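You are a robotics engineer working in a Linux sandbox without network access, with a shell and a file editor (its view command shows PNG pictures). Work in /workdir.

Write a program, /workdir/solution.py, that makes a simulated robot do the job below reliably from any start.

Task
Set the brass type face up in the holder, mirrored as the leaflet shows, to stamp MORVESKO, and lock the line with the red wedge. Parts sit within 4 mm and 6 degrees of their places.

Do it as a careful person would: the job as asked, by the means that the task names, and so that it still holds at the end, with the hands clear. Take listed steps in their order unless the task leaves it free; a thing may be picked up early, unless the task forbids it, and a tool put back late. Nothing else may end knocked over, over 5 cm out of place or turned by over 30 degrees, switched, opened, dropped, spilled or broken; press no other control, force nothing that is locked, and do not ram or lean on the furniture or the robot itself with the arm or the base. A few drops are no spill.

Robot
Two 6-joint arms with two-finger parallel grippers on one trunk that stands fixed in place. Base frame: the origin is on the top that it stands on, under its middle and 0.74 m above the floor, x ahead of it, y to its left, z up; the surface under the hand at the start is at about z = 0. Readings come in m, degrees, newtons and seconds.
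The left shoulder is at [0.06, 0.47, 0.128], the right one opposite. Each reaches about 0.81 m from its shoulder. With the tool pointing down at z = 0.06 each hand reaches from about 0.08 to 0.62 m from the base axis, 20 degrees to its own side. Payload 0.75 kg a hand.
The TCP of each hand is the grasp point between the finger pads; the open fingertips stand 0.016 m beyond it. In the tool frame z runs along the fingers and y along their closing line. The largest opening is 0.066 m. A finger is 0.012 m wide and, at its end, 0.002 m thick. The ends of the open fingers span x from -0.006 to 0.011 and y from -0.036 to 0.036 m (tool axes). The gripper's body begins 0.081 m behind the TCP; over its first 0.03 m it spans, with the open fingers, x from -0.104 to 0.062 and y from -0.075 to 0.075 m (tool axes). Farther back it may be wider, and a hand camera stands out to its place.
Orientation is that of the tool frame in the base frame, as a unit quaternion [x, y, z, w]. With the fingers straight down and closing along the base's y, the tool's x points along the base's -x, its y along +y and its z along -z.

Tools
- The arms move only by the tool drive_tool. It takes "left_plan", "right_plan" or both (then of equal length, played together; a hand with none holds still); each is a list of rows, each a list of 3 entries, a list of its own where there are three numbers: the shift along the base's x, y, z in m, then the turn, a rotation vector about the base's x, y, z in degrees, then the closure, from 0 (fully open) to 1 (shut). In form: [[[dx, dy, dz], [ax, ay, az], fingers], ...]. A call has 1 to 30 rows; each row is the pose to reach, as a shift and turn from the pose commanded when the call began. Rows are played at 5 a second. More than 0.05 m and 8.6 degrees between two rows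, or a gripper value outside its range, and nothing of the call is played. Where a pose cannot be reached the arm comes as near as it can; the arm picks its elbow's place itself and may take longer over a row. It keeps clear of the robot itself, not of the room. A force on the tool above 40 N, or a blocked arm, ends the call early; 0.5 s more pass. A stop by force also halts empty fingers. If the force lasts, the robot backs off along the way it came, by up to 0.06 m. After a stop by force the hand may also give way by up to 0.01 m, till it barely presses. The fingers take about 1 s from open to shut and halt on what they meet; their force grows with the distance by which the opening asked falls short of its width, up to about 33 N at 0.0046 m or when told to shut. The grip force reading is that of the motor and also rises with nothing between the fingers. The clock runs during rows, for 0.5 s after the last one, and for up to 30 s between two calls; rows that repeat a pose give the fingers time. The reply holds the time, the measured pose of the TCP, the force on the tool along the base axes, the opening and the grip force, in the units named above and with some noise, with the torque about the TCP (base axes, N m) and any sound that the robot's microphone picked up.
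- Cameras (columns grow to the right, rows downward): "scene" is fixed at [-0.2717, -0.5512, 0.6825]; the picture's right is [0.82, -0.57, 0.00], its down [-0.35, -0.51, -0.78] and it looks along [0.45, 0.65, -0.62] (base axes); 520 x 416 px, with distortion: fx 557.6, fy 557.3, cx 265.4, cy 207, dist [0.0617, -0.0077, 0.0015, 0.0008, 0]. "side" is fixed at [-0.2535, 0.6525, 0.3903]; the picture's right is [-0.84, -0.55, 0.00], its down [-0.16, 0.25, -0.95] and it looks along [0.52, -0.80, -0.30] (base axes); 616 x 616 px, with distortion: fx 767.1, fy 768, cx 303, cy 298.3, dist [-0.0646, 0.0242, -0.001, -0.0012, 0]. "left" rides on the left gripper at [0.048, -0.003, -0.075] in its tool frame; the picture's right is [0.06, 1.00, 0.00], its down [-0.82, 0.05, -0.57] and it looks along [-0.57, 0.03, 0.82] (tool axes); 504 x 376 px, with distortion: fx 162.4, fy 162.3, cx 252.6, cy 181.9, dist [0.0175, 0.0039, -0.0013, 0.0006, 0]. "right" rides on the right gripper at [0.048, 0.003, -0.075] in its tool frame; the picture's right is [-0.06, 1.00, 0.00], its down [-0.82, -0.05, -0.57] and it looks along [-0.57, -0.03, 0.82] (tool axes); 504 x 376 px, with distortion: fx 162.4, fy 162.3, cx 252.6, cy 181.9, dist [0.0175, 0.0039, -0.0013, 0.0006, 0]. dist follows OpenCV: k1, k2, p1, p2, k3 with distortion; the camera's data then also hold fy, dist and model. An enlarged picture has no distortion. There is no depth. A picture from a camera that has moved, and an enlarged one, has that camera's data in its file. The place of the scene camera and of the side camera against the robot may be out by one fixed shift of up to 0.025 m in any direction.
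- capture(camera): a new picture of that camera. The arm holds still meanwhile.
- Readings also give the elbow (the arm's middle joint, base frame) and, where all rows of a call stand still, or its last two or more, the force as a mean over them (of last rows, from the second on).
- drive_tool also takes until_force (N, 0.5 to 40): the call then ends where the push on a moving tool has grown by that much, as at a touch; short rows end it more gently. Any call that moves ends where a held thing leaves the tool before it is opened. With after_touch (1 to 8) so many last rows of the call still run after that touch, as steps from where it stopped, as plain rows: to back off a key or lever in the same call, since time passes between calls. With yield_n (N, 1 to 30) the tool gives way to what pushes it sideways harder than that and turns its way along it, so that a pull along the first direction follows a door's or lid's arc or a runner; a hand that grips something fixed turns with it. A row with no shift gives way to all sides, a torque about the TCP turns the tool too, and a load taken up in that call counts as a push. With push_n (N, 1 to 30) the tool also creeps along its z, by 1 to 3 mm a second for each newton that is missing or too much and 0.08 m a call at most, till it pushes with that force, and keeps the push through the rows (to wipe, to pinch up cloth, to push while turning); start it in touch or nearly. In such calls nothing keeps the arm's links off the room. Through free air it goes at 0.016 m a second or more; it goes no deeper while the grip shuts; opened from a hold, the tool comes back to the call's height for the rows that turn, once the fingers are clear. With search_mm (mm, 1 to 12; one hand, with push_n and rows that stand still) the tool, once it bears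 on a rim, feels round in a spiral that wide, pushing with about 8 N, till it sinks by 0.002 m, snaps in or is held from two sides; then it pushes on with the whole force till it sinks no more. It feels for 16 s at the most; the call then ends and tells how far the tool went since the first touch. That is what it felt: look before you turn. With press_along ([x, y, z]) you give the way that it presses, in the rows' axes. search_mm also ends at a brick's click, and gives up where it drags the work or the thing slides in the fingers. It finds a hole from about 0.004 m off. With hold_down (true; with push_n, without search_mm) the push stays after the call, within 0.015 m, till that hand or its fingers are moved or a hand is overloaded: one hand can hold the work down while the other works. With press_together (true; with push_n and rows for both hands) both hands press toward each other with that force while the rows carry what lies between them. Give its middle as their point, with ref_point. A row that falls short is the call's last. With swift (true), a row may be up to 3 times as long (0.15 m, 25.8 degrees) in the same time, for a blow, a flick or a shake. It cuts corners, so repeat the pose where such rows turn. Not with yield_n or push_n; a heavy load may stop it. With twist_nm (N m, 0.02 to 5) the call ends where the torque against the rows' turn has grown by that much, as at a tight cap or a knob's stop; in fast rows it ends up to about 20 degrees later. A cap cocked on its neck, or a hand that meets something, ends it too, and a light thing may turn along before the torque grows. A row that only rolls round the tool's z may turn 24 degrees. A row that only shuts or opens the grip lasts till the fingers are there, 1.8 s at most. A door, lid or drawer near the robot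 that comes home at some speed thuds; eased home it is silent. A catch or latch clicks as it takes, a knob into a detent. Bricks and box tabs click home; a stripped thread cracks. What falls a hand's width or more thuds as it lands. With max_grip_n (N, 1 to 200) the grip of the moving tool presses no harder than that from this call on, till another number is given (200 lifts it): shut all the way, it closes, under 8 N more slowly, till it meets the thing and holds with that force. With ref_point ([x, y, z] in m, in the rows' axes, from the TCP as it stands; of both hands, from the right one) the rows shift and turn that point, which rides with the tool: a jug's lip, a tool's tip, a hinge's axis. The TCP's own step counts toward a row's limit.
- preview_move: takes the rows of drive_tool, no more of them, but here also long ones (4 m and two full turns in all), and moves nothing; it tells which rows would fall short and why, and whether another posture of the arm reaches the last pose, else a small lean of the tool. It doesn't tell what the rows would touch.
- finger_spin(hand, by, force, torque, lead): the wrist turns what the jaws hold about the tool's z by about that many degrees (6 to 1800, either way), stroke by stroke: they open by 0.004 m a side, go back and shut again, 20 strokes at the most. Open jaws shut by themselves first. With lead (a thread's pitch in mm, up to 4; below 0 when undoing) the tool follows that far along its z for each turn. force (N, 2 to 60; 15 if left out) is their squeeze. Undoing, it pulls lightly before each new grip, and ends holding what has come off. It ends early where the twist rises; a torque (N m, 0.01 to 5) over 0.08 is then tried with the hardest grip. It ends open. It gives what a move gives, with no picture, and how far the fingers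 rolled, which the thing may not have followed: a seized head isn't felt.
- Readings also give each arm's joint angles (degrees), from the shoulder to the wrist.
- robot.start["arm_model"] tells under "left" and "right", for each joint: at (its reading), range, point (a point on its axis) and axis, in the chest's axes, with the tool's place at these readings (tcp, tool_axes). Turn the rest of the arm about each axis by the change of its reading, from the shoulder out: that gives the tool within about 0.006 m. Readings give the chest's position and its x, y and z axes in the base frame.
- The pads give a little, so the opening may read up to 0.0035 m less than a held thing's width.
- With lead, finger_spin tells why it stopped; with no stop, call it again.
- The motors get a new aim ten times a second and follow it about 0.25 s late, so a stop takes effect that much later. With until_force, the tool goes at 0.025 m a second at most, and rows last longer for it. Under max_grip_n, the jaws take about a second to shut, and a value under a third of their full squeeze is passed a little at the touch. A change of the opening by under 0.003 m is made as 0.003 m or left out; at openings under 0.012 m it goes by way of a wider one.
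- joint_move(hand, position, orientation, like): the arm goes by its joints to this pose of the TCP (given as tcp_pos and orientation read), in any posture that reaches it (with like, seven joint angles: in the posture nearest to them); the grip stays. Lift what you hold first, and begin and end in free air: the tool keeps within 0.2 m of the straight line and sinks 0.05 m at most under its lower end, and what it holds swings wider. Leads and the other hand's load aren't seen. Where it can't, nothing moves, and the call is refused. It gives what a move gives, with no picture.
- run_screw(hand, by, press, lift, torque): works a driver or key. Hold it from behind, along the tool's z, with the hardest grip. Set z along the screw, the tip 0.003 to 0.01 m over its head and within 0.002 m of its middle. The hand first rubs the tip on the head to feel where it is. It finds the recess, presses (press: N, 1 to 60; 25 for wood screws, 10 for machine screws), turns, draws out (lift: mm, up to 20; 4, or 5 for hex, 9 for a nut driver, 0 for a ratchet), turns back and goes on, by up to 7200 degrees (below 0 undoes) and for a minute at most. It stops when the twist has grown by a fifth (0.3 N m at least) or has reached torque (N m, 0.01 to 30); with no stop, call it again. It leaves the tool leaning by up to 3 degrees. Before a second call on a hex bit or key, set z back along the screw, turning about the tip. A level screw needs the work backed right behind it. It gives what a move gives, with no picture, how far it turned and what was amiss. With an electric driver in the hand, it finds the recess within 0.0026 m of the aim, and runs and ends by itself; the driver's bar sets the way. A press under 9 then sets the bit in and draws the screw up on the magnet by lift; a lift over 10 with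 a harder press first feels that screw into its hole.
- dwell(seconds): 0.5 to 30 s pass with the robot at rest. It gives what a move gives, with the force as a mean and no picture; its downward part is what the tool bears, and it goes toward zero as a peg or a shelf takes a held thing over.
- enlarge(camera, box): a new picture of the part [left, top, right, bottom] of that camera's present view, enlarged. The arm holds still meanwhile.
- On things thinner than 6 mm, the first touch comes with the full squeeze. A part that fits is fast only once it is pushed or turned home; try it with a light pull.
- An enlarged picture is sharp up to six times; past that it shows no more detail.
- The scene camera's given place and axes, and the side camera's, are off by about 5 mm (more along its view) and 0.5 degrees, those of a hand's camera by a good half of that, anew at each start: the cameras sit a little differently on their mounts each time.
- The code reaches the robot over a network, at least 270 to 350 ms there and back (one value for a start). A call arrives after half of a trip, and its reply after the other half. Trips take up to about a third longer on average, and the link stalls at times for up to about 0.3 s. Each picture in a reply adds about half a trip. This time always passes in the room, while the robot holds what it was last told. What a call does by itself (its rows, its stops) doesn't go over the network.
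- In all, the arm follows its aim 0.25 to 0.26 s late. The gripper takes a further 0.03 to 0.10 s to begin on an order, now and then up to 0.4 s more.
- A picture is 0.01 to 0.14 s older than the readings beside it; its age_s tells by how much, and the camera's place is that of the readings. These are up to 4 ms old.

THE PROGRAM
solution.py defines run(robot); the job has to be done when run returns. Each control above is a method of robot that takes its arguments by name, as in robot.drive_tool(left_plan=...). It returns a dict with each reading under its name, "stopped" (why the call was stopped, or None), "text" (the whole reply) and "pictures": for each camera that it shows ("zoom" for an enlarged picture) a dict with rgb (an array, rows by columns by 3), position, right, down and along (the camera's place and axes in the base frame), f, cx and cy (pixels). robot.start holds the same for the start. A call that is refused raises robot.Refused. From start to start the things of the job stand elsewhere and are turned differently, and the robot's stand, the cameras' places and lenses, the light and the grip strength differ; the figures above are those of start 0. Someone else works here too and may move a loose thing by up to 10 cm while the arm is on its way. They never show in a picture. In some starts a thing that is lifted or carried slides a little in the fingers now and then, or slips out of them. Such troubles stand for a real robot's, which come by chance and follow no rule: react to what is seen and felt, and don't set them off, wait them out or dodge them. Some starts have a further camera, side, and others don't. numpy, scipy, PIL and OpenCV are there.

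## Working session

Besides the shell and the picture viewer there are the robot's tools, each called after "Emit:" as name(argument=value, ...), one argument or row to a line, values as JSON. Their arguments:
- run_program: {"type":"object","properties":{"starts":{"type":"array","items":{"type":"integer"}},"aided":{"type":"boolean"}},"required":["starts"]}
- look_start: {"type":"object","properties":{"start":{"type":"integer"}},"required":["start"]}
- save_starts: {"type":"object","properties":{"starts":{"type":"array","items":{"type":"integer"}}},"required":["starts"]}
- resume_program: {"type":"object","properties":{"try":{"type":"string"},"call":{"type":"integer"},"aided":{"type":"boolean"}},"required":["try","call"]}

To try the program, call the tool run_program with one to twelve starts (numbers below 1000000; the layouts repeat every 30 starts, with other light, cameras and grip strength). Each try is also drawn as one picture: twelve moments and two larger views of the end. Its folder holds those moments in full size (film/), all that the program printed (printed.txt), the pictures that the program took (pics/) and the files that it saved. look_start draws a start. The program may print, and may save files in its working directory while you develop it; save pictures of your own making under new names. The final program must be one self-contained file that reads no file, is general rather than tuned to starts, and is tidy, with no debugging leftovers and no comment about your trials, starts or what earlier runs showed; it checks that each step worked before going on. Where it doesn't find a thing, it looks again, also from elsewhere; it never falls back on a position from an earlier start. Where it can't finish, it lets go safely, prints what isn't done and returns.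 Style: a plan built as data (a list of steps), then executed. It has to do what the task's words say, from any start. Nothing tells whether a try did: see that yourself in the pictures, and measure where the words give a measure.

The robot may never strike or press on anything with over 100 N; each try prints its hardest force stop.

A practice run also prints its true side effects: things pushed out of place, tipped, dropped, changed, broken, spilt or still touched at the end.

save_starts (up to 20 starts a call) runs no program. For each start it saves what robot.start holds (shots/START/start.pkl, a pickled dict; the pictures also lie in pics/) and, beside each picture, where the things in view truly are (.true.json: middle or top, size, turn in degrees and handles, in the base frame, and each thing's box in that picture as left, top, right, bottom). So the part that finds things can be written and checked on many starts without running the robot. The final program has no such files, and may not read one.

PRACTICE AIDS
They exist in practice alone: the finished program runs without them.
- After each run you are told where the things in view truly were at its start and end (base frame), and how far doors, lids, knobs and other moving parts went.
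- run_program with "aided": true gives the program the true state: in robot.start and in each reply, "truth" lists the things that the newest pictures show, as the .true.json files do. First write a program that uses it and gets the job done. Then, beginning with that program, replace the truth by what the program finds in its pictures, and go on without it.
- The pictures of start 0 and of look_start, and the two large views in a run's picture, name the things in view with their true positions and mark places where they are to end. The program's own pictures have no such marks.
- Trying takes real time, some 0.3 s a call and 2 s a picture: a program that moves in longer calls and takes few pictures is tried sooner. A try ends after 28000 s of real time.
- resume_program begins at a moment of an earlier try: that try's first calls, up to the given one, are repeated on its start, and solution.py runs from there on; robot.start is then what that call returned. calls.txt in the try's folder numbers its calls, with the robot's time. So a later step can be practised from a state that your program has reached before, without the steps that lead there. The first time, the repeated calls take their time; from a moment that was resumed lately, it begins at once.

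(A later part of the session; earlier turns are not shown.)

```bash
cd /workdir; mkdir -p tmp; cat > tmp/ov.py <<'E'
import pickle,numpy as np,json,cv2
ims=[]
for i in range(30):
    s=pickle.load(open(f'shots/{i}/start.pkl','rb'))
    T={}
    for c in s['pictures']:
        for t in json.load(open(f'shots/{i}/pics/000_{c}.true.json'))['things']:
            T[(t['name'],tuple(t['centre']))]=t
    print('--',i,list(s['pictures']),s['left_tcp_pos'],s['right_tcp_pos'], s['chest position'])
    for k,t in sorted(T.items()):
        if 'type' in t['name'] and t['name'].startswith(('brass','spare')): continue
        print('   ',t['name'],t['centre'],t['size'],t['yaw'],t['foot_top_z'])
    print('    brass',[(t['centre'][:2],int(t['size'][0]*1000),int(t['yaw'])) for k,t in T.items() if t['name']=='brass type'])
    print('    spare',[(t['centre'][:2],int(t['size'][0]*1000),int(t['yaw'])) for k,t in T.items() if t['name']=='spare type'])
    ims.append(cv2.resize(s['pictures']['scene']['rgb'],(520,416)))
for j in range(0,30,12):
    a=ims[j:j+12]
    while len(a)<12: a.append(a[0]*0)
    cv2.imwrite(f'tmp/sc{j}.png',np.vstack([np.hstack(a[k:k+4]) for k in (0,4,8)])[...,::-1])
E
python3 tmp/ov.py
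```

```text
-- 0 ['scene', 'right', 'left', 'side'] [0.2755, 0.0859, 0.2743] [0.3127, -0.1629, 0.2281] [-0.0001, -0.0, 0.1279]
    foil type board [0.226, 0.022, 0.01] [0.68, 0.24, 0.019] -90.0 [0.0, 0.019]
    foil type holder [0.224, 0.022, 0.024] [0.173, 0.147, 0.024] -90.0 [0.012, 0.036]
    foil type leaflet [0.494, 0.076, 0.133] [0.42, 0.193, 0.265] -89.0 [0.0, 0.265]
    locking wedge [0.231, -0.296, 0.022] [0.02, 0.018, 0.02] -128.0 [0.012, 0.033]
    brass [([0.13, 0.158], 19, -168), ([0.118, 0.222], 17, -148), ([0.251, -0.158], 15, 71), ([0.197, -0.167], 16, -105), ([0.284, -0.102], 13, 30), ([0.283, -0.25], 14, 174), ([0.312, 0.183], 16, -36), ([0.318, -0.107], 17, -153)]
    spare [([0.168, -0.118], 14, -90), ([0.168, 0.214], 17, -90), ([0.238, 0.266], 18, -90)]
-- 1 ['scene', 'right', 'left', 'side'] [0.3338, 0.1133, 0.227] [0.312, -0.1656, 0.2279] [0.0001, 0.0002, 0.1278]
    foil type board [0.226, -0.028, 0.01] [0.68, 0.24, 0.019] -90.0 [0.0, 0.019]
    foil type holder [0.224, -0.028, 0.024] [0.173, 0.147, 0.024] -90.0 [0.012, 0.036]
    foil type leaflet [0.473, -0.055, 0.133] [0.42, 0.193, 0.265] -88.0 [0.0, 0.265]
    locking wedge [0.144, -0.216, 0.022] [0.02, 0.018, 0.02] -39.0 [0.012, 0.033]
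    brass [([0.082, 0.105], 19, 103), ([0.242, 0.275], 17, -74), ([0.266, -0.235], 15, -26), ([0.131, -0.324], 16, -106), ([0.303, 0.099], 13, 133), ([0.234, -0.34], 14, -19), ([0.324, 0.037], 16, 35), ([0.271, -0.145], 17, -73)]
    spare [([0.238, 0.216], 18, -90), ([0.168, -0.168], 14, -90), ([0.168, 0.164], 17, -90)]
-- 2 ['scene', 'right', 'left', 'side'] [0.3324, 0.1169, 0.2274] [0.3312, -0.121, 0.2693] [-0.0001, -0.0002, 0.128]
    foil type board [0.276, -0.028, 0.01] [0.68, 0.24, 0.019] -90.0 [0.0, 0.019]
    foil type holder [0.274, -0.028, 0.024] [0.173, 0.147, 0.024] -90.0 [0.012, 0.036]
    foil type leaflet [0.554, 0.055, 0.133] [0.42, 0.193, 0.265] -88.0 [0.0, 0.265]
    locking wedge [0.312, -0.358, 0.022] [0.02, 0.018, 0.02] -97.0 [0.012, 0.033]
    brass [([0.234, 0.275], 19, -46), ([0.368, 0.218], 17, 65), ([0.386, 0.078], 15, -98), ([0.13, -0.167], 16, -80), ([0.368, 0.143], 13, -139), ([0.285, -0.316], 14, -111), ([0.381, -0.047], 16, -112), ([0.37, -0.17], 17, -141)]
    spare [([0.288, 0.216], 18, -90), ([0.218, 0.164], 17, -90), ([0.218, -0.168], 14, -90)]
-- 3 ['scene', 'right', 'left', 'side'] [0.294, 0.1966, 0.2785] [0.3374, -0.1016, 0.2269] [0.0001, -0.0001, 0.128]
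    foil type board [0.326, 0.022, 0.01] [0.68, 0.24, 0.019] -90.0 [0.0, 0.019]
    foil type holder [0.324, 0.022, 0.024] [0.173, 0.147, 0.024] -90.0 [0.012, 0.036]
    foil type leaflet [0.587, 0.095, 0.133] [0.42, 0.193, 0.265] -90.0 [0.0, 0.265]
    locking wedge [0.236, -0.295, 0.022] [0.02, 0.018, 0.02] 61.0 [0.012, 0.033]
    brass [([0.279, 0.142], 19, 146), ([0.218, 0.242], 17, -45), ([0.427, -0.017], 15, -39), ([0.329, -0.229], 16, -112), ([0.333, 0.18], 13, -105), ([0.208, -0.083], 14, -111), ([0.375, 0.197], 16, 88), ([0.373, -0.184], 17, -13)]
    spare [([0.268, -0.118], 14, -90), ([0.268, 0.214], 17, -90), ([0.338, 0.266], 18, -90)]
-- 4 ['scene', 'right', 'left', 'side'] [0.3218, 0.1455, 0.2693] [0.3163, -0.1559, 0.2279] [-0.0, 0.0001, 0.128]
    foil type board [0.276, -0.028, 0.01] [0.68, 0.24, 0.019] -90.0 [0.0, 0.019]
    foil type holder [0.274, -0.028, 0.024] [0.173, 0.147, 0.024] -90.0 [0.012, 0.036]
    foil type leaflet [0.538, -0.13, 0.133] [0.42, 0.193, 0.265] -88.0 [0.0, 0.265]
    locking wedge [0.248, -0.287, 0.022] [0.02, 0.018, 0.02] -151.0 [0.012, 0.033]
    brass [([0.211, 0.257], 19, -175), ([0.356, 0.232], 17, 177), ([0.366, 0.113], 15, 130), ([0.246, -0.227], 16, -109), ([0.377, -0.054], 13, 131), ([0.353, -0.331], 14, 158), ([0.383, 0.021], 16, -79), ([0.279, -0.149], 17, -112)]
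    spare [([0.218, -0.168], 14, -90), ([0.288, 0.216], 18, -90), ([0.218, 0.164], 17, -90)]
-- 5 ['scene', 'right', 'left', 'side'] [0.3391, 0.0953, 0.2263] [0.3509, -0.2254, 0.228] [-0.0, -0.0, 0.1281]
    foil type board [0.326, -0.078, 0.01] [0.68, 0.24, 0.019] -90.0 [0.0, 0.019]
    foil type holder [0.324, -0.078, 0.024] [0.173, 0.147, 0.024] -90.0 [0.012, 0.036]
    foil type leaflet [0.579, -0.023, 0.133] [0.42, 0.193, 0.265] -92.0 [0.0, 0.265]
    locking wedge [0.4, -0.314, 0.022] [0.02, 0.018, 0.02] -158.0 [0.012, 0.033]
    brass [([0.384, 0.202], 19, -122), ([0.248, 0.224], 17, -123), ([0.427, -0.141], 15, 3), ([0.232, -0.362], 16, 101), ([0.422, 0.016], 13, -116), ([0.391, -0.352], 14, 143), ([0.412, 0.073], 16, -17), ([0.382, -0.257], 17, -37)]
    spare [([0.338, 0.166], 18, -90), ([0.268, 0.114], 17, -90), ([0.268, -0.218], 14, -90)]
-- 6 ['scene', 'right', 'left', 'side'] [0.3281, 0.1287, 0.227] [0.3142, -0.1609, 0.2805] [0.0002, -0.0001, 0.1281]
    foil type board [0.276, -0.028, 0.01] [0.68, 0.24, 0.019] -90.0 [0.0, 0.019]
    foil type holder [0.274, -0.028, 0.024] [0.173, 0.147, 0.024] -90.0 [0.012, 0.036]
    foil type leaflet [0.52, -0.109, 0.133] [0.42, 0.193, 0.265] -92.0 [0.0, 0.265]
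    locking wedge [0.232, -0.203, 0.022] [0.02, 0.018, 0.02] 127.0 [0.012, 0.033]
    brass [([0.239, 0.292], 19, 7), ([0.199, 0.267], 17, -19), ([0.352, -0.178], 15, 142), ([0.263, -0.354], 16, -91), ([0.387, -0.005], 13, -87), ([0.185, -0.206], 14, 39), ([0.361, 0.108], 16, -165), ([0.386, -0.086], 17, 50)]
    spare [([0.288, 0.216], 18, -90), ([0.218, 0.164], 17, -90), ([0.218, -0.168], 14, -90)]
-- 7 ['scene', 'right', 'left', 'side'] [0.3363, 0.1033, 0.2264] [0.3139, -0.1611, 0.2281] [0.0001, 0.0001, 0.1279]
    foil type board [0.326, -0.028, 0.01] [0.68, 0.24, 0.019] -90.0 [0.0, 0.019]
    foil type holder [0.324, -0.028, 0.024] [0.173, 0.147, 0.024] -90.0 [0.012, 0.036]
    foil type leaflet [0.6, -0.032, 0.133] [0.42, 0.193, 0.265] -92.0 [0.0, 0.265]
    locking wedge [0.192, -0.189, 0.009] [0.02, 0.018, 0.02] 90.0 [0.0, 0.018]
    brass [([0.176, 0.169], 19, 173), ([0.371, 0.26], 17, 38), ([0.421, -0.201], 15, -94), ([0.374, -0.279], 16, -180), ([0.373, 0.136], 13, 51), ([0.25, -0.367], 14, -85), ([0.429, 0.106], 16, 36), ([0.317, -0.2], 17, -70)]
    spare [([0.268, -0.168], 14, -90), ([0.268, 0.164], 17, -90), ([0.338, 0.216], 18, -90)]
-- 8 ['scene', 'right', 'left', 'side'] [0.3126, 0.1647, 0.2604] [0.3357, -0.105, 0.227] [-0.0, 0.0, 0.1279]
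    foil type board [0.326, 0.022, 0.01] [0.68, 0.24, 0.019] -90.0 [0.0, 0.019]
    foil type holder [0.324, 0.022, 0.024] [0.173, 0.147, 0.024] -90.0 [0.012, 0.036]
    foil type leaflet [0.591, -0.034, 0.133] [0.42, 0.193, 0.265] -94.0 [0.0, 0.265]
    locking wedge [0.335, -0.317, 0.022] [0.02, 0.018, 0.02] 81.0 [0.012, 0.033]
    brass [([0.273, 0.147], 19, 109), ([0.181, 0.115], 17, -90), ([0.318, 0.153], 15, 120), ([0.281, -0.302], 16, -23), ([0.429, 0.072], 13, 86), ([0.213, -0.17], 14, 94), ([0.398, 0.137], 16, 134), ([0.43, -0.129], 17, 65)]
    spare [([0.268, -0.118], 14, -90), ([0.268, 0.214], 17, -90), ([0.338, 0.266], 18, -90)]
-- 9 ['scene', 'right', 'left', 'side'] [0.3433, 0.0797, 0.2537] [0.3331, -0.2519, 0.256] [-0.0, 0.0001, 0.1281]
    foil type board [0.326, -0.078, 0.01] [0.68, 0.24, 0.019] -90.0 [0.0, 0.019]
    foil type holder [0.324, -0.078, 0.024] [0.173, 0.147, 0.024] -90.0 [0.012, 0.036]
    foil type leaflet [0.603, -0.139, 0.133] [0.42, 0.193, 0.265] -86.0 [0.0, 0.265]
    locking wedge [0.416, -0.383, 0.022] [0.02, 0.018, 0.02] 151.0 [0.012, 0.033]
    brass [([0.246, 0.245], 19, 36), ([0.233, -0.209], 17, 88), ([0.437, -0.219], 15, 47), ([0.212, -0.331], 16, 117), ([0.418, -0.062], 13, -12), ([0.374, -0.365], 14, 146), ([0.412, 0.082], 16, 119), ([0.317, -0.241], 17, -95)]
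    spare [([0.338, 0.166], 18, -90), ([0.268, -0.218], 14, -90), ([0.268, 0.114], 17, -90)]
-- 10 ['scene', 'right', 'left', 'side'] [0.2881, -0.0021, 0.2241] [0.2893, -0.3027, 0.3453] [0.0001, 0.0, 0.128]
    foil type board [0.326, -0.078, 0.01] [0.68, 0.24, 0.019] -90.0 [0.0, 0.019]
    foil type holder [0.324, -0.078, 0.024] [0.173, 0.147, 0.024] -90.0 [0.012, 0.036]
    foil type leaflet [0.574, -0.111, 0.133] [0.42, 0.193, 0.265] -87.0 [0.0, 0.265]
    locking wedge [0.412, -0.382, 0.022] [0.02, 0.018, 0.02] 74.0 [0.012, 0.033]
    brass [([0.184, 0.113], 19, -116), ([0.261, 0.26], 17, -96), ([0.385, -0.261], 15, 158), ([0.418, -0.314], 16, -83), ([0.359, 0.044], 13, -102), ([0.357, -0.343], 14, -143), ([0.421, -0.121], 16, 128), ([0.357, -0.207], 17, 61)]
    spare [([0.268, 0.114], 17, -90), ([0.338, 0.166], 18, -90), ([0.268, -0.218], 14, -90)]
-- 11 ['scene', 'right', 'left', 'side'] [0.333, 0.1142, 0.2269] [0.3104, -0.1678, 0.2278] [0.0001, -0.0002, 0.128]
    foil type board [0.276, -0.028, 0.01] [0.68, 0.24, 0.019] -90.0 [0.0, 0.019]
    foil type holder [0.274, -0.028, 0.024] [0.173, 0.147, 0.024] -90.0 [0.012, 0.036]
    foil type leaflet [0.541, -0.047, 0.133] [0.42, 0.193, 0.265] -84.0 [0.0, 0.265]
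    locking wedge [0.256, -0.358, 0.022] [0.02, 0.018, 0.02] 166.0 [0.012, 0.033]
    brass [([0.333, 0.243], 19, 135), ([0.16, 0.077], 17, -114), ([0.374, -0.189], 15, -96), ([0.243, -0.277], 16, 100), ([0.32, 0.121], 13, -155), ([0.16, -0.291], 14, 0), ([0.337, 0.168], 16, 92), ([0.348, -0.231], 17, 135)]
    spare [([0.218, -0.168], 14, -90), ([0.288, 0.216], 18, -90), ([0.218, 0.164], 17, -90)]
-- 12 ['scene', 'right', 'left', 'side'] [0.2742, 0.0905, 0.2756] [0.2963, -0.1927, 0.289] [0.0001, 0.0, 0.1279]
    foil type board [0.276, -0.028, 0.01] [0.68, 0.24, 0.019] -90.0 [0.0, 0.019]
    foil type holder [0.274, -0.028, 0.024] [0.173, 0.147, 0.024] -90.0 [0.012, 0.036]
    foil type leaflet [0.527, -0.097, 0.133] [0.42, 0.193, 0.265] -95.0 [0.0, 0.265]
    locking wedge [0.372, -0.311, 0.022] [0.02, 0.018, 0.02] -47.0 [0.012, 0.033]
    brass [([0.333, 0.224], 19, -47), ([0.225, 0.289], 17, -83), ([0.334, -0.192], 15, -47), ([0.324, -0.259], 16, 67), ([0.38, -0.135], 13, -9), ([0.25, -0.201], 14, -21), ([0.33, 0.14], 16, 167), ([0.309, -0.151], 17, 37)]
    spare [([0.218, 0.164], 17, -90), ([0.218, -0.168], 14, -90), ([0.288, 0.216], 18, -90)]
-- 13 ['scene', 'right', 'left', 'side'] [0.3347, 0.1101, 0.227] [0.3215, -0.1444, 0.2279] [-0.0, -0.0001, 0.1282]
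    foil type board [0.276, -0.028, 0.01] [0.68, 0.24, 0.019] -90.0 [0.0, 0.019]
    foil type holder [0.274, -0.028, 0.024] [0.173, 0.147, 0.024] -90.0 [0.012, 0.036]
    foil type leaflet [0.549, -0.039, 0.133] [0.42, 0.193, 0.265] -92.0 [0.0, 0.265]
    locking wedge [0.288, -0.33, 0.022] [0.02, 0.018, 0.02] 5.0 [0.012, 0.033]
    brass [([0.33, 0.23], 19, 117), ([0.164, 0.169], 17, -14), ([0.262, -0.244], 15, 148), ([0.213, -0.347], 16, 170), ([0.375, 0.042], 13, 97), ([0.327, -0.291], 14, -153), ([0.384, 0.189], 16, -176), ([0.327, -0.196], 17, 94)]
    spare [([0.218, -0.168], 14, -90), ([0.288, 0.216], 18, -90), ([0.218, 0.164], 17, -90)]
-- 14 ['scene', 'right', 'left', 'side'] [0.3372, 0.1029, 0.2268] [0.3184, -0.1519, 0.252] [-0.0001, -0.0, 0.1281]
    foil type board [0.226, -0.028, 0.01] [0.68, 0.24, 0.019] -90.0 [0.0, 0.019]
    foil type holder [0.224, -0.028, 0.024] [0.173, 0.147, 0.024] -90.0 [0.012, 0.036]
    foil type leaflet [0.489, -0.053, 0.133] [0.42, 0.193, 0.265] -95.0 [0.0, 0.265]
    locking wedge [0.126, -0.341, 0.022] [0.02, 0.018, 0.02] 106.0 [0.012, 0.033]
    brass [([0.143, 0.089], 19, -166), ([0.236, 0.26], 17, -10), ([0.305, -0.178], 15, 58), ([0.225, -0.268], 16, -13), ([0.279, 0.138], 13, -156), ([0.198, -0.345], 14, -14), ([0.277, 0.178], 16, 109), ([0.248, -0.197], 17, -38)]
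    spare [([0.238, 0.216], 18, -90), ([0.168, 0.164], 17, -90), ([0.168, -0.168], 14, -90)]
-- 15 ['scene', 'right', 'left', 'side'] [0.3085, 0.1727, 0.2495] [0.3307, -0.1224, 0.227] [-0.0001, 0.0001, 0.1279]
    foil type board [0.326, -0.028, 0.01] [0.68, 0.24, 0.019] -90.0 [0.0, 0.019]
    foil type holder [0.324, -0.028, 0.024] [0.173, 0.147, 0.024] -90.0 [0.012, 0.036]
    foil type leaflet [0.574, -0.116, 0.133] [0.42, 0.193, 0.265] -91.0 [0.0, 0.265]
    locking wedge [0.302, -0.313, 0.022] [0.02, 0.018, 0.02] -28.0 [0.012, 0.033]
    brass [([0.379, 0.262], 19, 134), ([0.211, 0.185], 17, 149), ([0.438, -0.03], 15, -119), ([0.365, -0.347], 16, 50), ([0.355, 0.129], 13, 57), ([0.365, -0.287], 14, -80), ([0.399, 0.172], 16, -118), ([0.415, -0.151], 17, -29)]
    spare [([0.268, -0.168], 14, -90), ([0.268, 0.164], 17, -90), ([0.338, 0.216], 18, -90)]
-- 16 ['scene', 'right', 'left', 'side'] [0.3691, 0.2436, 0.228] [0.2795, -0.0713, 0.2645] [-0.0, -0.0, 0.1281]
    beeswax tin [0.556, 0.582, 0.025] [0.08, 0.08, 0.05] -75.0 [0.0, 0.05]
    foil type board [0.226, 0.022, 0.01] [0.68, 0.24, 0.019] -90.0 [0.0, 0.019]
    foil type holder [0.224, 0.022, 0.024] [0.173, 0.147, 0.024] -90.0 [0.012, 0.036]
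    foil type leaflet [0.472, 0.043, 0.133] [0.42, 0.193, 0.265] -91.0 [0.0, 0.265]
    locking wedge [0.316, -0.257, 0.022] [0.02, 0.018, 0.02] -98.0 [0.012, 0.033]
    brass [([0.142, 0.167], 19, -56), ([0.121, -0.106], 17, -152), ([0.329, -0.004], 15, 92), ([0.137, -0.253], 16, 136), ([0.269, 0.145], 13, -58), ([0.276, -0.289], 14, 81), ([0.313, 0.159], 16, -173), ([0.211, 0.161], 17, 161)]
    spare [([0.238, 0.266], 18, -90), ([0.168, -0.118], 14, -90), ([0.168, 0.214], 17, -90)]
-- 17 ['scene', 'right', 'left', 'side'] [0.3085, 0.1711, 0.2724] [0.3465, -0.0692, 0.2263] [-0.0, -0.0, 0.1281]
    foil type board [0.326, 0.022, 0.01] [0.68, 0.24, 0.019] -90.0 [0.0, 0.019]
    foil type holder [0.324, 0.022, 0.024] [0.173, 0.147, 0.024] -90.0 [0.012, 0.036]
    foil type leaflet [0.601, 0.114, 0.133] [0.42, 0.193, 0.265] -86.0 [0.0, 0.265]
    locking wedge [0.232, -0.09, 0.022] [0.02, 0.018, 0.02] 127.0 [0.012, 0.033]
    brass [([0.265, 0.142], 19, 127), ([0.18, 0.202], 17, 68), ([0.425, 0.015], 15, 138), ([0.272, -0.217], 16, -113), ([0.422, 0.17], 13, -140), ([0.177, -0.282], 14, -119), ([0.349, 0.133], 16, 176), ([0.403, -0.122], 17, 26)]
    spare [([0.268, -0.118], 14, -90), ([0.268, 0.214], 17, -90), ([0.338, 0.266], 18, -90)]
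-- 18 ['scene', 'right', 'left', 'side'] [0.3319, 0.1191, 0.2518] [0.2764, -0.0822, 0.2599] [0.0, 0.0001, 0.128]
    foil type board [0.326, 0.022, 0.01] [0.68, 0.24, 0.019] -90.0 [0.0, 0.019]
    foil type holder [0.324, 0.022, 0.024] [0.173, 0.147, 0.024] -90.0 [0.012, 0.036]
    foil type leaflet [0.594, 0.011, 0.133] [0.42, 0.193, 0.265] -83.0 [0.0, 0.265]
    locking wedge [0.409, -0.278, 0.022] [0.02, 0.018, 0.02] -83.0 [0.012, 0.033]
    brass [([0.19, 0.146], 19, -142), ([0.18, 0.203], 17, -100), ([0.41, -0.116], 15, 50), ([0.182, -0.168], 16, 79), ([0.322, 0.225], 13, 41), ([0.417, -0.243], 14, -157), ([0.422, 0.064], 16, 161), ([0.335, -0.088], 17, -79)]
    spare [([0.268, -0.118], 14, -90), ([0.268, 0.214], 17, -90), ([0.338, 0.266], 18, -90)]
-- 19 ['scene', 'right', 'left', 'side'] [0.3347, 0.1097, 0.2272] [0.3294, -0.1261, 0.2491] [0.0001, 0.0001, 0.1279]
    foil type board [0.276, -0.028, 0.01] [0.68, 0.24, 0.019] -90.0 [0.0, 0.019]
    foil type holder [0.274, -0.028, 0.024] [0.173, 0.147, 0.024] -90.0 [0.012, 0.036]
    foil type leaflet [0.545, -0.032, 0.133] [0.42, 0.193, 0.265] -85.0 [0.0, 0.265]
    locking wedge [0.351, -0.254, 0.022] [0.02, 0.018, 0.02] 25.0 [0.012, 0.033]
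    brass [([0.336, 0.215], 19, 15), ([0.218, 0.273], 17, -94), ([0.384, -0.153], 15, 90), ([0.16, -0.207], 16, 92), ([0.377, 0.124], 13, -24), ([0.215, -0.39], 14, 173), ([0.383, 0.012], 16, 107), ([0.28, 0.087], 17, -125)]
    spare [([0.288, 0.216], 18, -90), ([0.218, 0.164], 17, -90), ([0.218, -0.168], 14, -90)]
-- 20 ['scene', 'right', 'left', 'side'] [0.3246, 0.1372, 0.2603] [0.2735, -0.0921, 0.2774] [0.0, 0.0, 0.1281]
    foil type board [0.276, -0.028, 0.01] [0.68, 0.24, 0.019] -90.0 [0.0, 0.019]
    foil type holder [0.274, -0.028, 0.024] [0.173, 0.147, 0.024] -90.0 [0.012, 0.036]
    foil type leaflet [0.533, 0.086, 0.133] [0.42, 0.193, 0.265] -92.0 [0.0, 0.265]
    locking wedge [0.298, -0.291, 0.022] [0.02, 0.018, 0.02] -56.0 [0.012, 0.033]
    brass [([0.347, 0.215], 19, 170), ([0.189, 0.087], 17, 96), ([0.327, -0.158], 15, -157), ([0.191, -0.227], 16, 81), ([0.283, 0.125], 13, 171), ([0.306, -0.349], 14, -106), ([0.333, 0.141], 16, 86), ([0.364, -0.156], 17, 110)]
    spare [([0.288, 0.216], 18, -90), ([0.218, 0.164], 17, -90), ([0.218, -0.168], 14, -90)]
-- 21 ['scene', 'right', 'left', 'side'] [0.3483, 0.0546, 0.226] [0.3655, -0.1999, 0.2277] [-0.0002, 0.0002, 0.1279]
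    foil type board [0.276, -0.028, 0.01] [0.68, 0.24, 0.019] -90.0 [0.0, 0.019]
    foil type holder [0.274, -0.028, 0.024] [0.173, 0.147, 0.024] -90.0 [0.012, 0.036]
    foil type leaflet [0.563, 0.006, 0.133] [0.42, 0.193, 0.265] -91.0 [0.0, 0.265]
    locking wedge [0.189, -0.28, 0.022] [0.02, 0.018, 0.02] 8.0 [0.012, 0.033]
    brass [([0.233, 0.262], 19, -7), ([0.198, 0.206], 17, 166), ([0.276, -0.206], 15, -166), ([0.172, -0.326], 16, 162), ([0.326, 0.136], 13, -19), ([0.343, -0.254], 14, 168), ([0.276, -0.165], 16, -159), ([0.381, -0.048], 17, 6)]
    spare [([0.218, -0.168], 14, -90), ([0.218, 0.164], 17, -90), ([0.288, 0.216], 18, -90)]
-- 22 ['scene', 'right', 'left', 'side'] [0.3454, 0.0682, 0.2269] [0.3773, -0.3447, 0.2501] [0.0001, -0.0002, 0.1281]
    foil type board [0.326, -0.078, 0.01] [0.68, 0.24, 0.019] -90.0 [0.0, 0.019]
    foil type holder [0.324, -0.078, 0.024] [0.173, 0.147, 0.024] -90.0 [0.012, 0.036]
    foil type leaflet [0.569, -0.039, 0.133] [0.42, 0.193, 0.265] -90.0 [0.0, 0.265]
    locking wedge [0.437, -0.331, 0.022] [0.02, 0.018, 0.02] -40.0 [0.012, 0.033]
    brass [([0.287, 0.072], 19, -145), ([0.34, 0.235], 17, 86), ([0.422, -0.286], 15, -74), ([0.279, -0.288], 16, -70), ([0.4, 0.09], 13, -179), ([0.223, -0.198], 14, 61), ([0.423, -0.083], 16, 161), ([0.366, -0.198], 17, 31)]
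    spare [([0.268, 0.114], 17, -90), ([0.338, 0.166], 18, -90), ([0.268, -0.218], 14, -90)]
-- 23 ['scene', 'right', 'left', 'side'] [0.339, 0.0959, 0.2268] [0.3361, -0.2465, 0.2282] [0.0, 0.0, 0.1282]
    foil type board [0.326, -0.078, 0.01] [0.68, 0.24, 0.019] -90.0 [0.0, 0.019]
    foil type holder [0.324, -0.078, 0.024] [0.173, 0.147, 0.024] -90.0 [0.012, 0.036]
    foil type leaflet [0.591, -0.011, 0.133] [0.42, 0.193, 0.265] -98.0 [0.0, 0.265]
    locking wedge [0.392, -0.314, 0.022] [0.02, 0.018, 0.02] 155.0 [0.012, 0.033]
    brass [([0.249, 0.241], 19, 159), ([0.231, 0.035], 17, 29), ([0.425, -0.202], 15, 70), ([0.225, -0.365], 16, -90), ([0.405, 0.116], 13, 88), ([0.255, -0.386], 14, -170), ([0.43, -0.158], 16, -84), ([0.399, -0.271], 17, 129)]
    spare [([0.338, 0.166], 18, -90), ([0.268, 0.114], 17, -90), ([0.268, -0.218], 14, -90)]
-- 24 ['scene', 'right', 'left', 'side'] [0.3953, 0.268, 0.2278] [0.2797, -0.0711, 0.2537] [0.0001, 0.0, 0.128]
    foil type board [0.276, 0.022, 0.01] [0.68, 0.24, 0.019] -90.0 [0.0, 0.019]
    foil type holder [0.274, 0.022, 0.024] [0.173, 0.147, 0.024] -90.0 [0.012, 0.036]
    foil type leaflet [0.541, -0.001, 0.133] [0.42, 0.193, 0.265] -88.0 [0.0, 0.265]
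    locking wedge [0.133, -0.152, 0.009] [0.02, 0.018, 0.02] -121.0 [0.0, 0.018]
    brass [([0.174, 0.244], 19, 144), ([0.353, 0.247], 17, -72), ([0.348, -0.137], 15, 159), ([0.305, -0.288], 16, -121), ([0.275, 0.166], 13, 12), ([0.127, -0.073], 14, 0), ([0.372, 0.02], 16, 109), ([0.287, -0.18], 17, 116)]
    spare [([0.288, 0.266], 18, -90), ([0.218, -0.118], 14, -90), ([0.218, 0.214], 17, -90)]
-- 25 ['scene', 'right', 'left', 'side'] [0.3634, 0.2059, 0.2271] [0.3232, -0.1413, 0.2765] [-0.0, 0.0001, 0.1281]
    foil type board [0.276, 0.022, 0.01] [0.68, 0.24, 0.019] -90.0 [0.0, 0.019]
    foil type holder [0.274, 0.022, 0.024] [0.173, 0.147, 0.024] -90.0 [0.012, 0.036]
    foil type leaflet [0.533, 0.018, 0.133] [0.42, 0.193, 0.265] -84.0 [0.0, 0.265]
    locking wedge [0.358, -0.283, 0.022] [0.02, 0.018, 0.02] -135.0 [0.012, 0.033]
    brass [([0.157, 0.122], 19, 112), ([0.234, 0.266], 17, 174), ([0.35, -0.112], 15, 150), ([0.174, -0.285], 16, 144), ([0.371, 0.188], 13, -173), ([0.276, -0.313], 14, 28), ([0.262, 0.203], 16, 163), ([0.37, -0.149], 17, -165)]
    spare [([0.288, 0.266], 18, -90), ([0.218, 0.214], 17, -90), ([0.218, -0.118], 14, -90)]
-- 26 ['scene', 'right', 'left', 'side'] [0.3214, 0.2678, 0.2773] [0.3477, -0.0607, 0.2261] [0.0001, -0.0001, 0.1281]
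    foil type board [0.326, 0.022, 0.01] [0.68, 0.24, 0.019] -90.0 [0.0, 0.019]
    foil type holder [0.324, 0.022, 0.024] [0.173, 0.147, 0.024] -90.0 [0.012, 0.036]
    foil type leaflet [0.6, 0.11, 0.133] [0.42, 0.193, 0.265] -92.0 [0.0, 0.265]
    locking wedge [0.247, -0.267, 0.022] [0.02, 0.018, 0.02] 17.0 [0.012, 0.033]
    brass [([0.394, 0.272], 19, 141), ([0.241, 0.137], 17, -136), ([0.432, 0.046], 15, -59), ([0.182, -0.185], 16, 80), ([0.38, 0.146], 13, -93), ([0.303, -0.207], 14, -24), ([0.386, 0.219], 16, -171), ([0.43, -0.19], 17, -25)]
    spare [([0.268, -0.118], 14, -90), ([0.338, 0.266], 18, -90), ([0.268, 0.214], 17, -90)]
-- 27 ['scene', 'right', 'left', 'side'] [0.3345, 0.1116, 0.2271] [0.2634, -0.1178, 0.2839] [0.0003, -0.0, 0.1283]
    foil type board [0.276, -0.028, 0.01] [0.68, 0.24, 0.019] -90.0 [0.0, 0.019]
    foil type holder [0.274, -0.028, 0.024] [0.173, 0.147, 0.024] -90.0 [0.012, 0.036]
    foil type leaflet [0.538, 0.038, 0.133] [0.42, 0.193, 0.265] -83.0 [0.0, 0.265]
    locking wedge [0.178, -0.305, 0.022] [0.02, 0.018, 0.02] -118.0 [0.012, 0.033]
    brass [([0.332, 0.201], 19, -20), ([0.202, 0.296], 17, 65), ([0.366, -0.153], 15, 156), ([0.261, -0.27], 16, -14), ([0.373, -0.075], 13, -119), ([0.354, -0.329], 14, -169), ([0.287, 0.171], 16, 1), ([0.386, -0.023], 17, 113)]
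    spare [([0.288, 0.216], 18, -90), ([0.218, 0.164], 17, -90), ([0.218, -0.168], 14, -90)]
-- 28 ['scene', 'right', 'left', 'side'] [0.3262, 0.1339, 0.2272] [0.325, -0.1368, 0.2276] [-0.0001, -0.0, 0.128]
    foil type board [0.326, -0.028, 0.01] [0.68, 0.24, 0.019] -90.0 [0.0, 0.019]
    foil type holder [0.324, -0.028, 0.024] [0.173, 0.147, 0.024] -90.0 [0.012, 0.036]
    foil type leaflet [0.614, -0.021, 0.133] [0.42, 0.193, 0.265] -88.0 [0.0, 0.265]
    locking wedge [0.25, -0.139, 0.022] [0.02, 0.018, 0.02] -4.0 [0.012, 0.033]
    brass [([0.303, 0.176], 19, 162), ([0.193, 0.182], 17, -91), ([0.437, -0.169], 15, -118), ([0.309, -0.261], 16, 106), ([0.329, 0.128], 13, 149), ([0.268, -0.284], 14, 164), ([0.433, 0.114], 16, -180), ([0.421, -0.045], 17, 78)]
    spare [([0.268, 0.164], 17, -90), ([0.268, -0.168], 14, -90), ([0.338, 0.216], 18, -90)]
-- 29 ['scene', 'right', 'left', 'side'] [0.3414, 0.086, 0.2259] [0.352, -0.2241, 0.2279] [0.0, -0.0002, 0.1279]
    foil type board [0.326, -0.078, 0.01] [0.68, 0.24, 0.019] -90.0 [0.0, 0.019]
    foil type holder [0.324, -0.078, 0.024] [0.173, 0.147, 0.024] -90.0 [0.012, 0.036]
    foil type leaflet [0.605, -0.054, 0.133] [0.42, 0.193, 0.265] -88.0 [0.0, 0.265]
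    locking wedge [0.324, -0.41, 0.022] [0.02, 0.018, 0.02] -99.0 [0.012, 0.033]
    brass [([0.329, 0.24], 19, 54), ([0.301, 0.051], 17, -131), ([0.432, -0.229], 15, -103), ([0.178, -0.242], 16, 83), ([0.434, 0.114], 13, 114), ([0.397, -0.3], 14, -108), ([0.426, 0.074], 16, -173), ([0.423, -0.048], 17, 135)]
    spare [([0.268, 0.114], 17, -90), ([0.338, 0.166], 18, -90), ([0.268, -0.218], 14, -90)]
```

View /workdir/tmp/sc0.png

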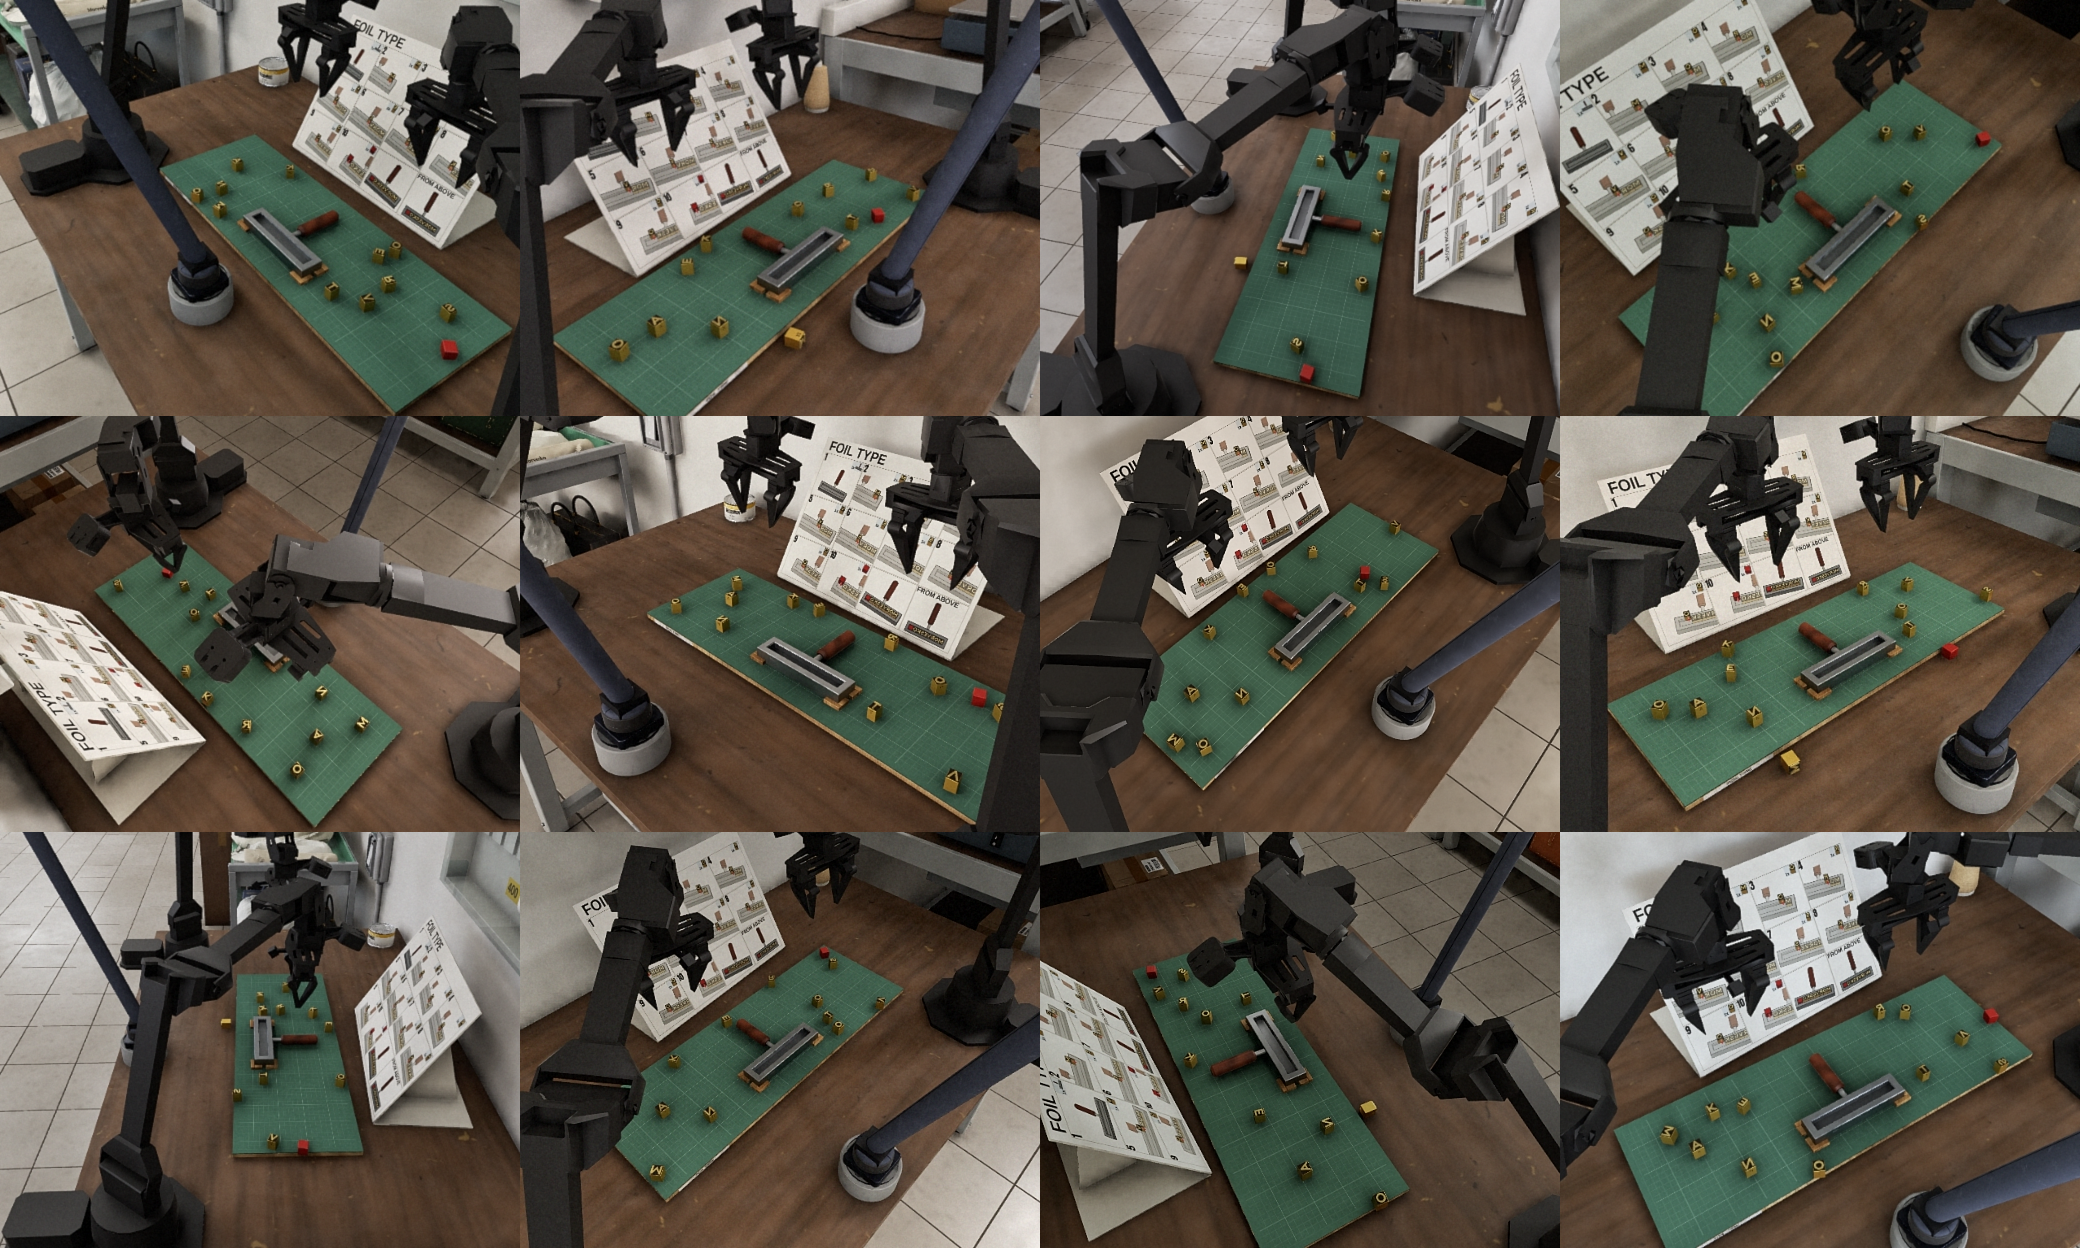

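```bash
cd /workdir; cat > solution.py <<'E'
import numpy as np
from PIL import Image
def run(robot):
    def save(r, name):
        for c, p in r["pictures"].items():
            print(name, c, p["rgb"].shape, {k: v for k, v in p.items() if k != "rgb"})
    print(robot.start.get("truth"))
    r = robot.drive_tool(left_plan=[[[-0.0, 0.04*i, 0.0], [0,0,0], 0] for i in range(1,7)],
                         right_plan=[[[-0.0, -0.04*i, 0.0], [0,0,0], 0] for i in range(1,7)])
    print(r["text"]); save(r, "drive")
    for box in ([290,10,500,250],[290,10,400,120],[300,80,410,190],[380,30,490,140],[370,120,480,230],[235,195,345,290]):
        r = robot.enlarge(camera="scene", box=box); save(r, "z"); print(r["text"])
    for box in ([40,150,240,440],[40,160,160,280],[40,260,160,380],[40,320,160,440],[110,250,230,370],[200,350,370,470]):
        r = robot.enlarge(camera="side", box=box); save(r, "z")
    r = robot.capture(camera="scene"); save(r, "c"); print(r["text"])
E
```

```text
(no output)
```

Emit:
run_program(
  starts=[0],
  aided=true,
)

```text
start 0: the program ran to its end; ended at 9 s after 14 calls; force stops 0; side effects: none; picture: runs/003_start0/film.png
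truly, at the start (base frame, m): brass type middle [0.13, 0.158, 0.024], turned -168.0 degrees; brass type middle [0.118, 0.222, 0.024], turned -148.0 degrees; brass type middle [0.251, -0.158, 0.024], turned 71.0 degrees; brass type middle [0.197, -0.167, 0.024], turned -105.0 degrees; brass type middle [0.284, -0.102, 0.024], turned 30.0 degrees; brass type middle [0.283, -0.25, 0.024], turned 174.0 degrees; brass type middle [0.312, 0.183, 0.024], turned -36.0 degrees; brass type middle [0.318, -0.107, 0.024], turned -153.0 degrees; locking wedge middle [0.231, -0.296, 0.022], turned -128.0 degrees; spare type middle [0.168, -0.118, 0.024], turned -90.0 degrees; foil type holder middle [0.224, 0.022, 0.024], turned -90.0 degrees; foil type board middle [0.226, 0.022, 0.01], turned -90.0 degrees; foil type leaflet middle [0.494, 0.076, 0.133], turned -89.0 degrees; spare type middle [0.168, 0.214, 0.024], turned -90.0 degrees; spare type middle [0.238, 0.266, 0.024], turned -90.0 degrees
truly, at the end (base frame, m): brass type middle [0.13, 0.158, 0.024], turned -168.0 degrees; brass type middle [0.118, 0.222, 0.024], turned -148.0 degrees; brass type middle [0.251, -0.158, 0.024], turned 71.0 degrees; brass type middle [0.197, -0.167, 0.024], turned -105.0 degrees; brass type middle [0.284, -0.102, 0.024], turned 30.0 degrees; brass type middle [0.283, -0.25, 0.024], turned 174.0 degrees; brass type middle [0.312, 0.183, 0.024], turned -36.0 degrees; brass type middle [0.318, -0.107, 0.024], turned -153.0 degrees; locking wedge middle [0.231, -0.296, 0.022], turned -128.0 degrees; spare type middle [0.238, 0.266, 0.024], turned -90.0 degrees; spare type middle [0.168, 0.214, 0.024], turned -90.0 degrees; waxed thread cone middle [0.566, -0.558, 0.064], turned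 40.0 degrees; foil type leaflet middle [0.494, 0.076, 0.133], turned -89.0 degrees; spare type middle [0.168, -0.118, 0.024], turned -90.0 degrees; foil type holder middle [0.224, 0.022, 0.024], turned -90.0 degrees; foil type board middle [0.226, 0.022, 0.01], turned -90.0 degrees
ition': array([-0.2717, -0.5512,  0.6825]), 'right': array([ 0.8237, -0.567 ,  0.    ]), 'down': array([-0.3514, -0.5105, -0.7848]), 'along': array([ 0.445 ,  0.6465, -0.6197]), 'f': 2121.6, 'cx': -342.7, 'cy': 330.1, 'age_s': 0.05}
3.80 times; it has an f, cx and cy of its own
z zoom (417, 520, 3) {'position': array([-0.2717, -0.5512,  0.6825]), 'right': array([ 0.8237, -0.567 ,  0.    ]), 'down': array([-0.3514, -0.5105, -0.7848]), 'along': array([ 0.445 ,  0.6465, -0.6197]), 'f': 2451.9, 'cx': 151.9, 'cy': 52.7, 'age_s': 0.065}
4.40 times; it has an f, cx and cy of its own
z zoom (616, 616, 3) {'position': array([-0.2535,  0.6525,  0.3903]), 'right': array([-0.8373, -0.5468,  0.    ]), 'down': array([-0.1628,  0.2493, -0.9547]), 'along': array([ 0.522 , -0.7993, -0.2977]), 'f': 1617.6, 'cx': 653.9, 'cy': 314.6, 'age_s': 0.037}
z zoom (616, 616, 3) {'position': array([-0.2535,  0.6525,  0.3903]), 'right': array([-0.8373, -0.5468,  0.    ]), 'down': array([-0.1628,  0.2493, -0.9547]), 'along': array([ 0.522 , -0.7993, -0.2977]), 'f': 3880.7, 'cx': 1340.6, 'cy': 706.1, 'age_s': 0.082}
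z zoom (616, 616, 3) {'position': array([-0.2535,  0.6525,  0.3903]), 'right': array([-0.8373, -0.5468,  0.    ]), 'down': array([-0.1628,  0.2493, -0.9547]), 'along': array([ 0.522 , -0.7993, -0.2977]), 'f': 3886.2, 'cx': 1341.6, 'cy': 196.7, 'age_s': 0.061}
z zoom (616, 616, 3) {'position': array([-0.2535,  0.6525,  0.3903]), 'right': array([-0.8373, -0.5468,  0.    ]), 'down': array([-0.1628,  0.2493, -0.9547]), 'along': array([ 0.522 , -0.7993, -0.2977]), 'f': 3875.3, 'cx': 1339.6, 'cy': -108.0, 'age_s': 0.056}
z zoom (616, 616, 3) {'position': array([-0.2535,  0.6525,  0.3903]), 'right': array([-0.8373, -0.5468,  0.    ]), 'down': array([-0.1628,  0.2493, -0.9547]), 'along': array([ 0.522 , -0.7993, -0.2977]), 'f': 3913.6, 'cx': 988.3, 'cy': 247.7, 'age_s': 0.081}
z zoom (616, 616, 3) {'position': array([-0.2535,  0.6525,  0.3903]), 'right': array([-0.8373, -0.5468,  0.    ]), 'down': array([-0.1628,  0.2493, -0.9547]), 'along': array([ 0.522 , -0.7993, -0.2977]), 'f': 2766.7, 'cx': 373.0, 'cy': -96.0, 'age_s': 0.069}
c scene (416, 520, 3) {'position': array([-0.2717, -0.5512,  0.6825]), 'right': array([ 0.8237, -0.567 ,  0.    ]), 'down': array([-0.3514, -0.5105, -0.7848]), 'along': array([ 0.445 ,  0.6465, -0.6197]), 'f': 557.6, 'cx': 265.4, 'cy': 207.0, 'fy': 557.3, 'dist': array([ 0.0617, -0.0077,  0.0015,  0.0008,  0.    ]), 'model': 'radial', 'age_s': 0.081}
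taken
```

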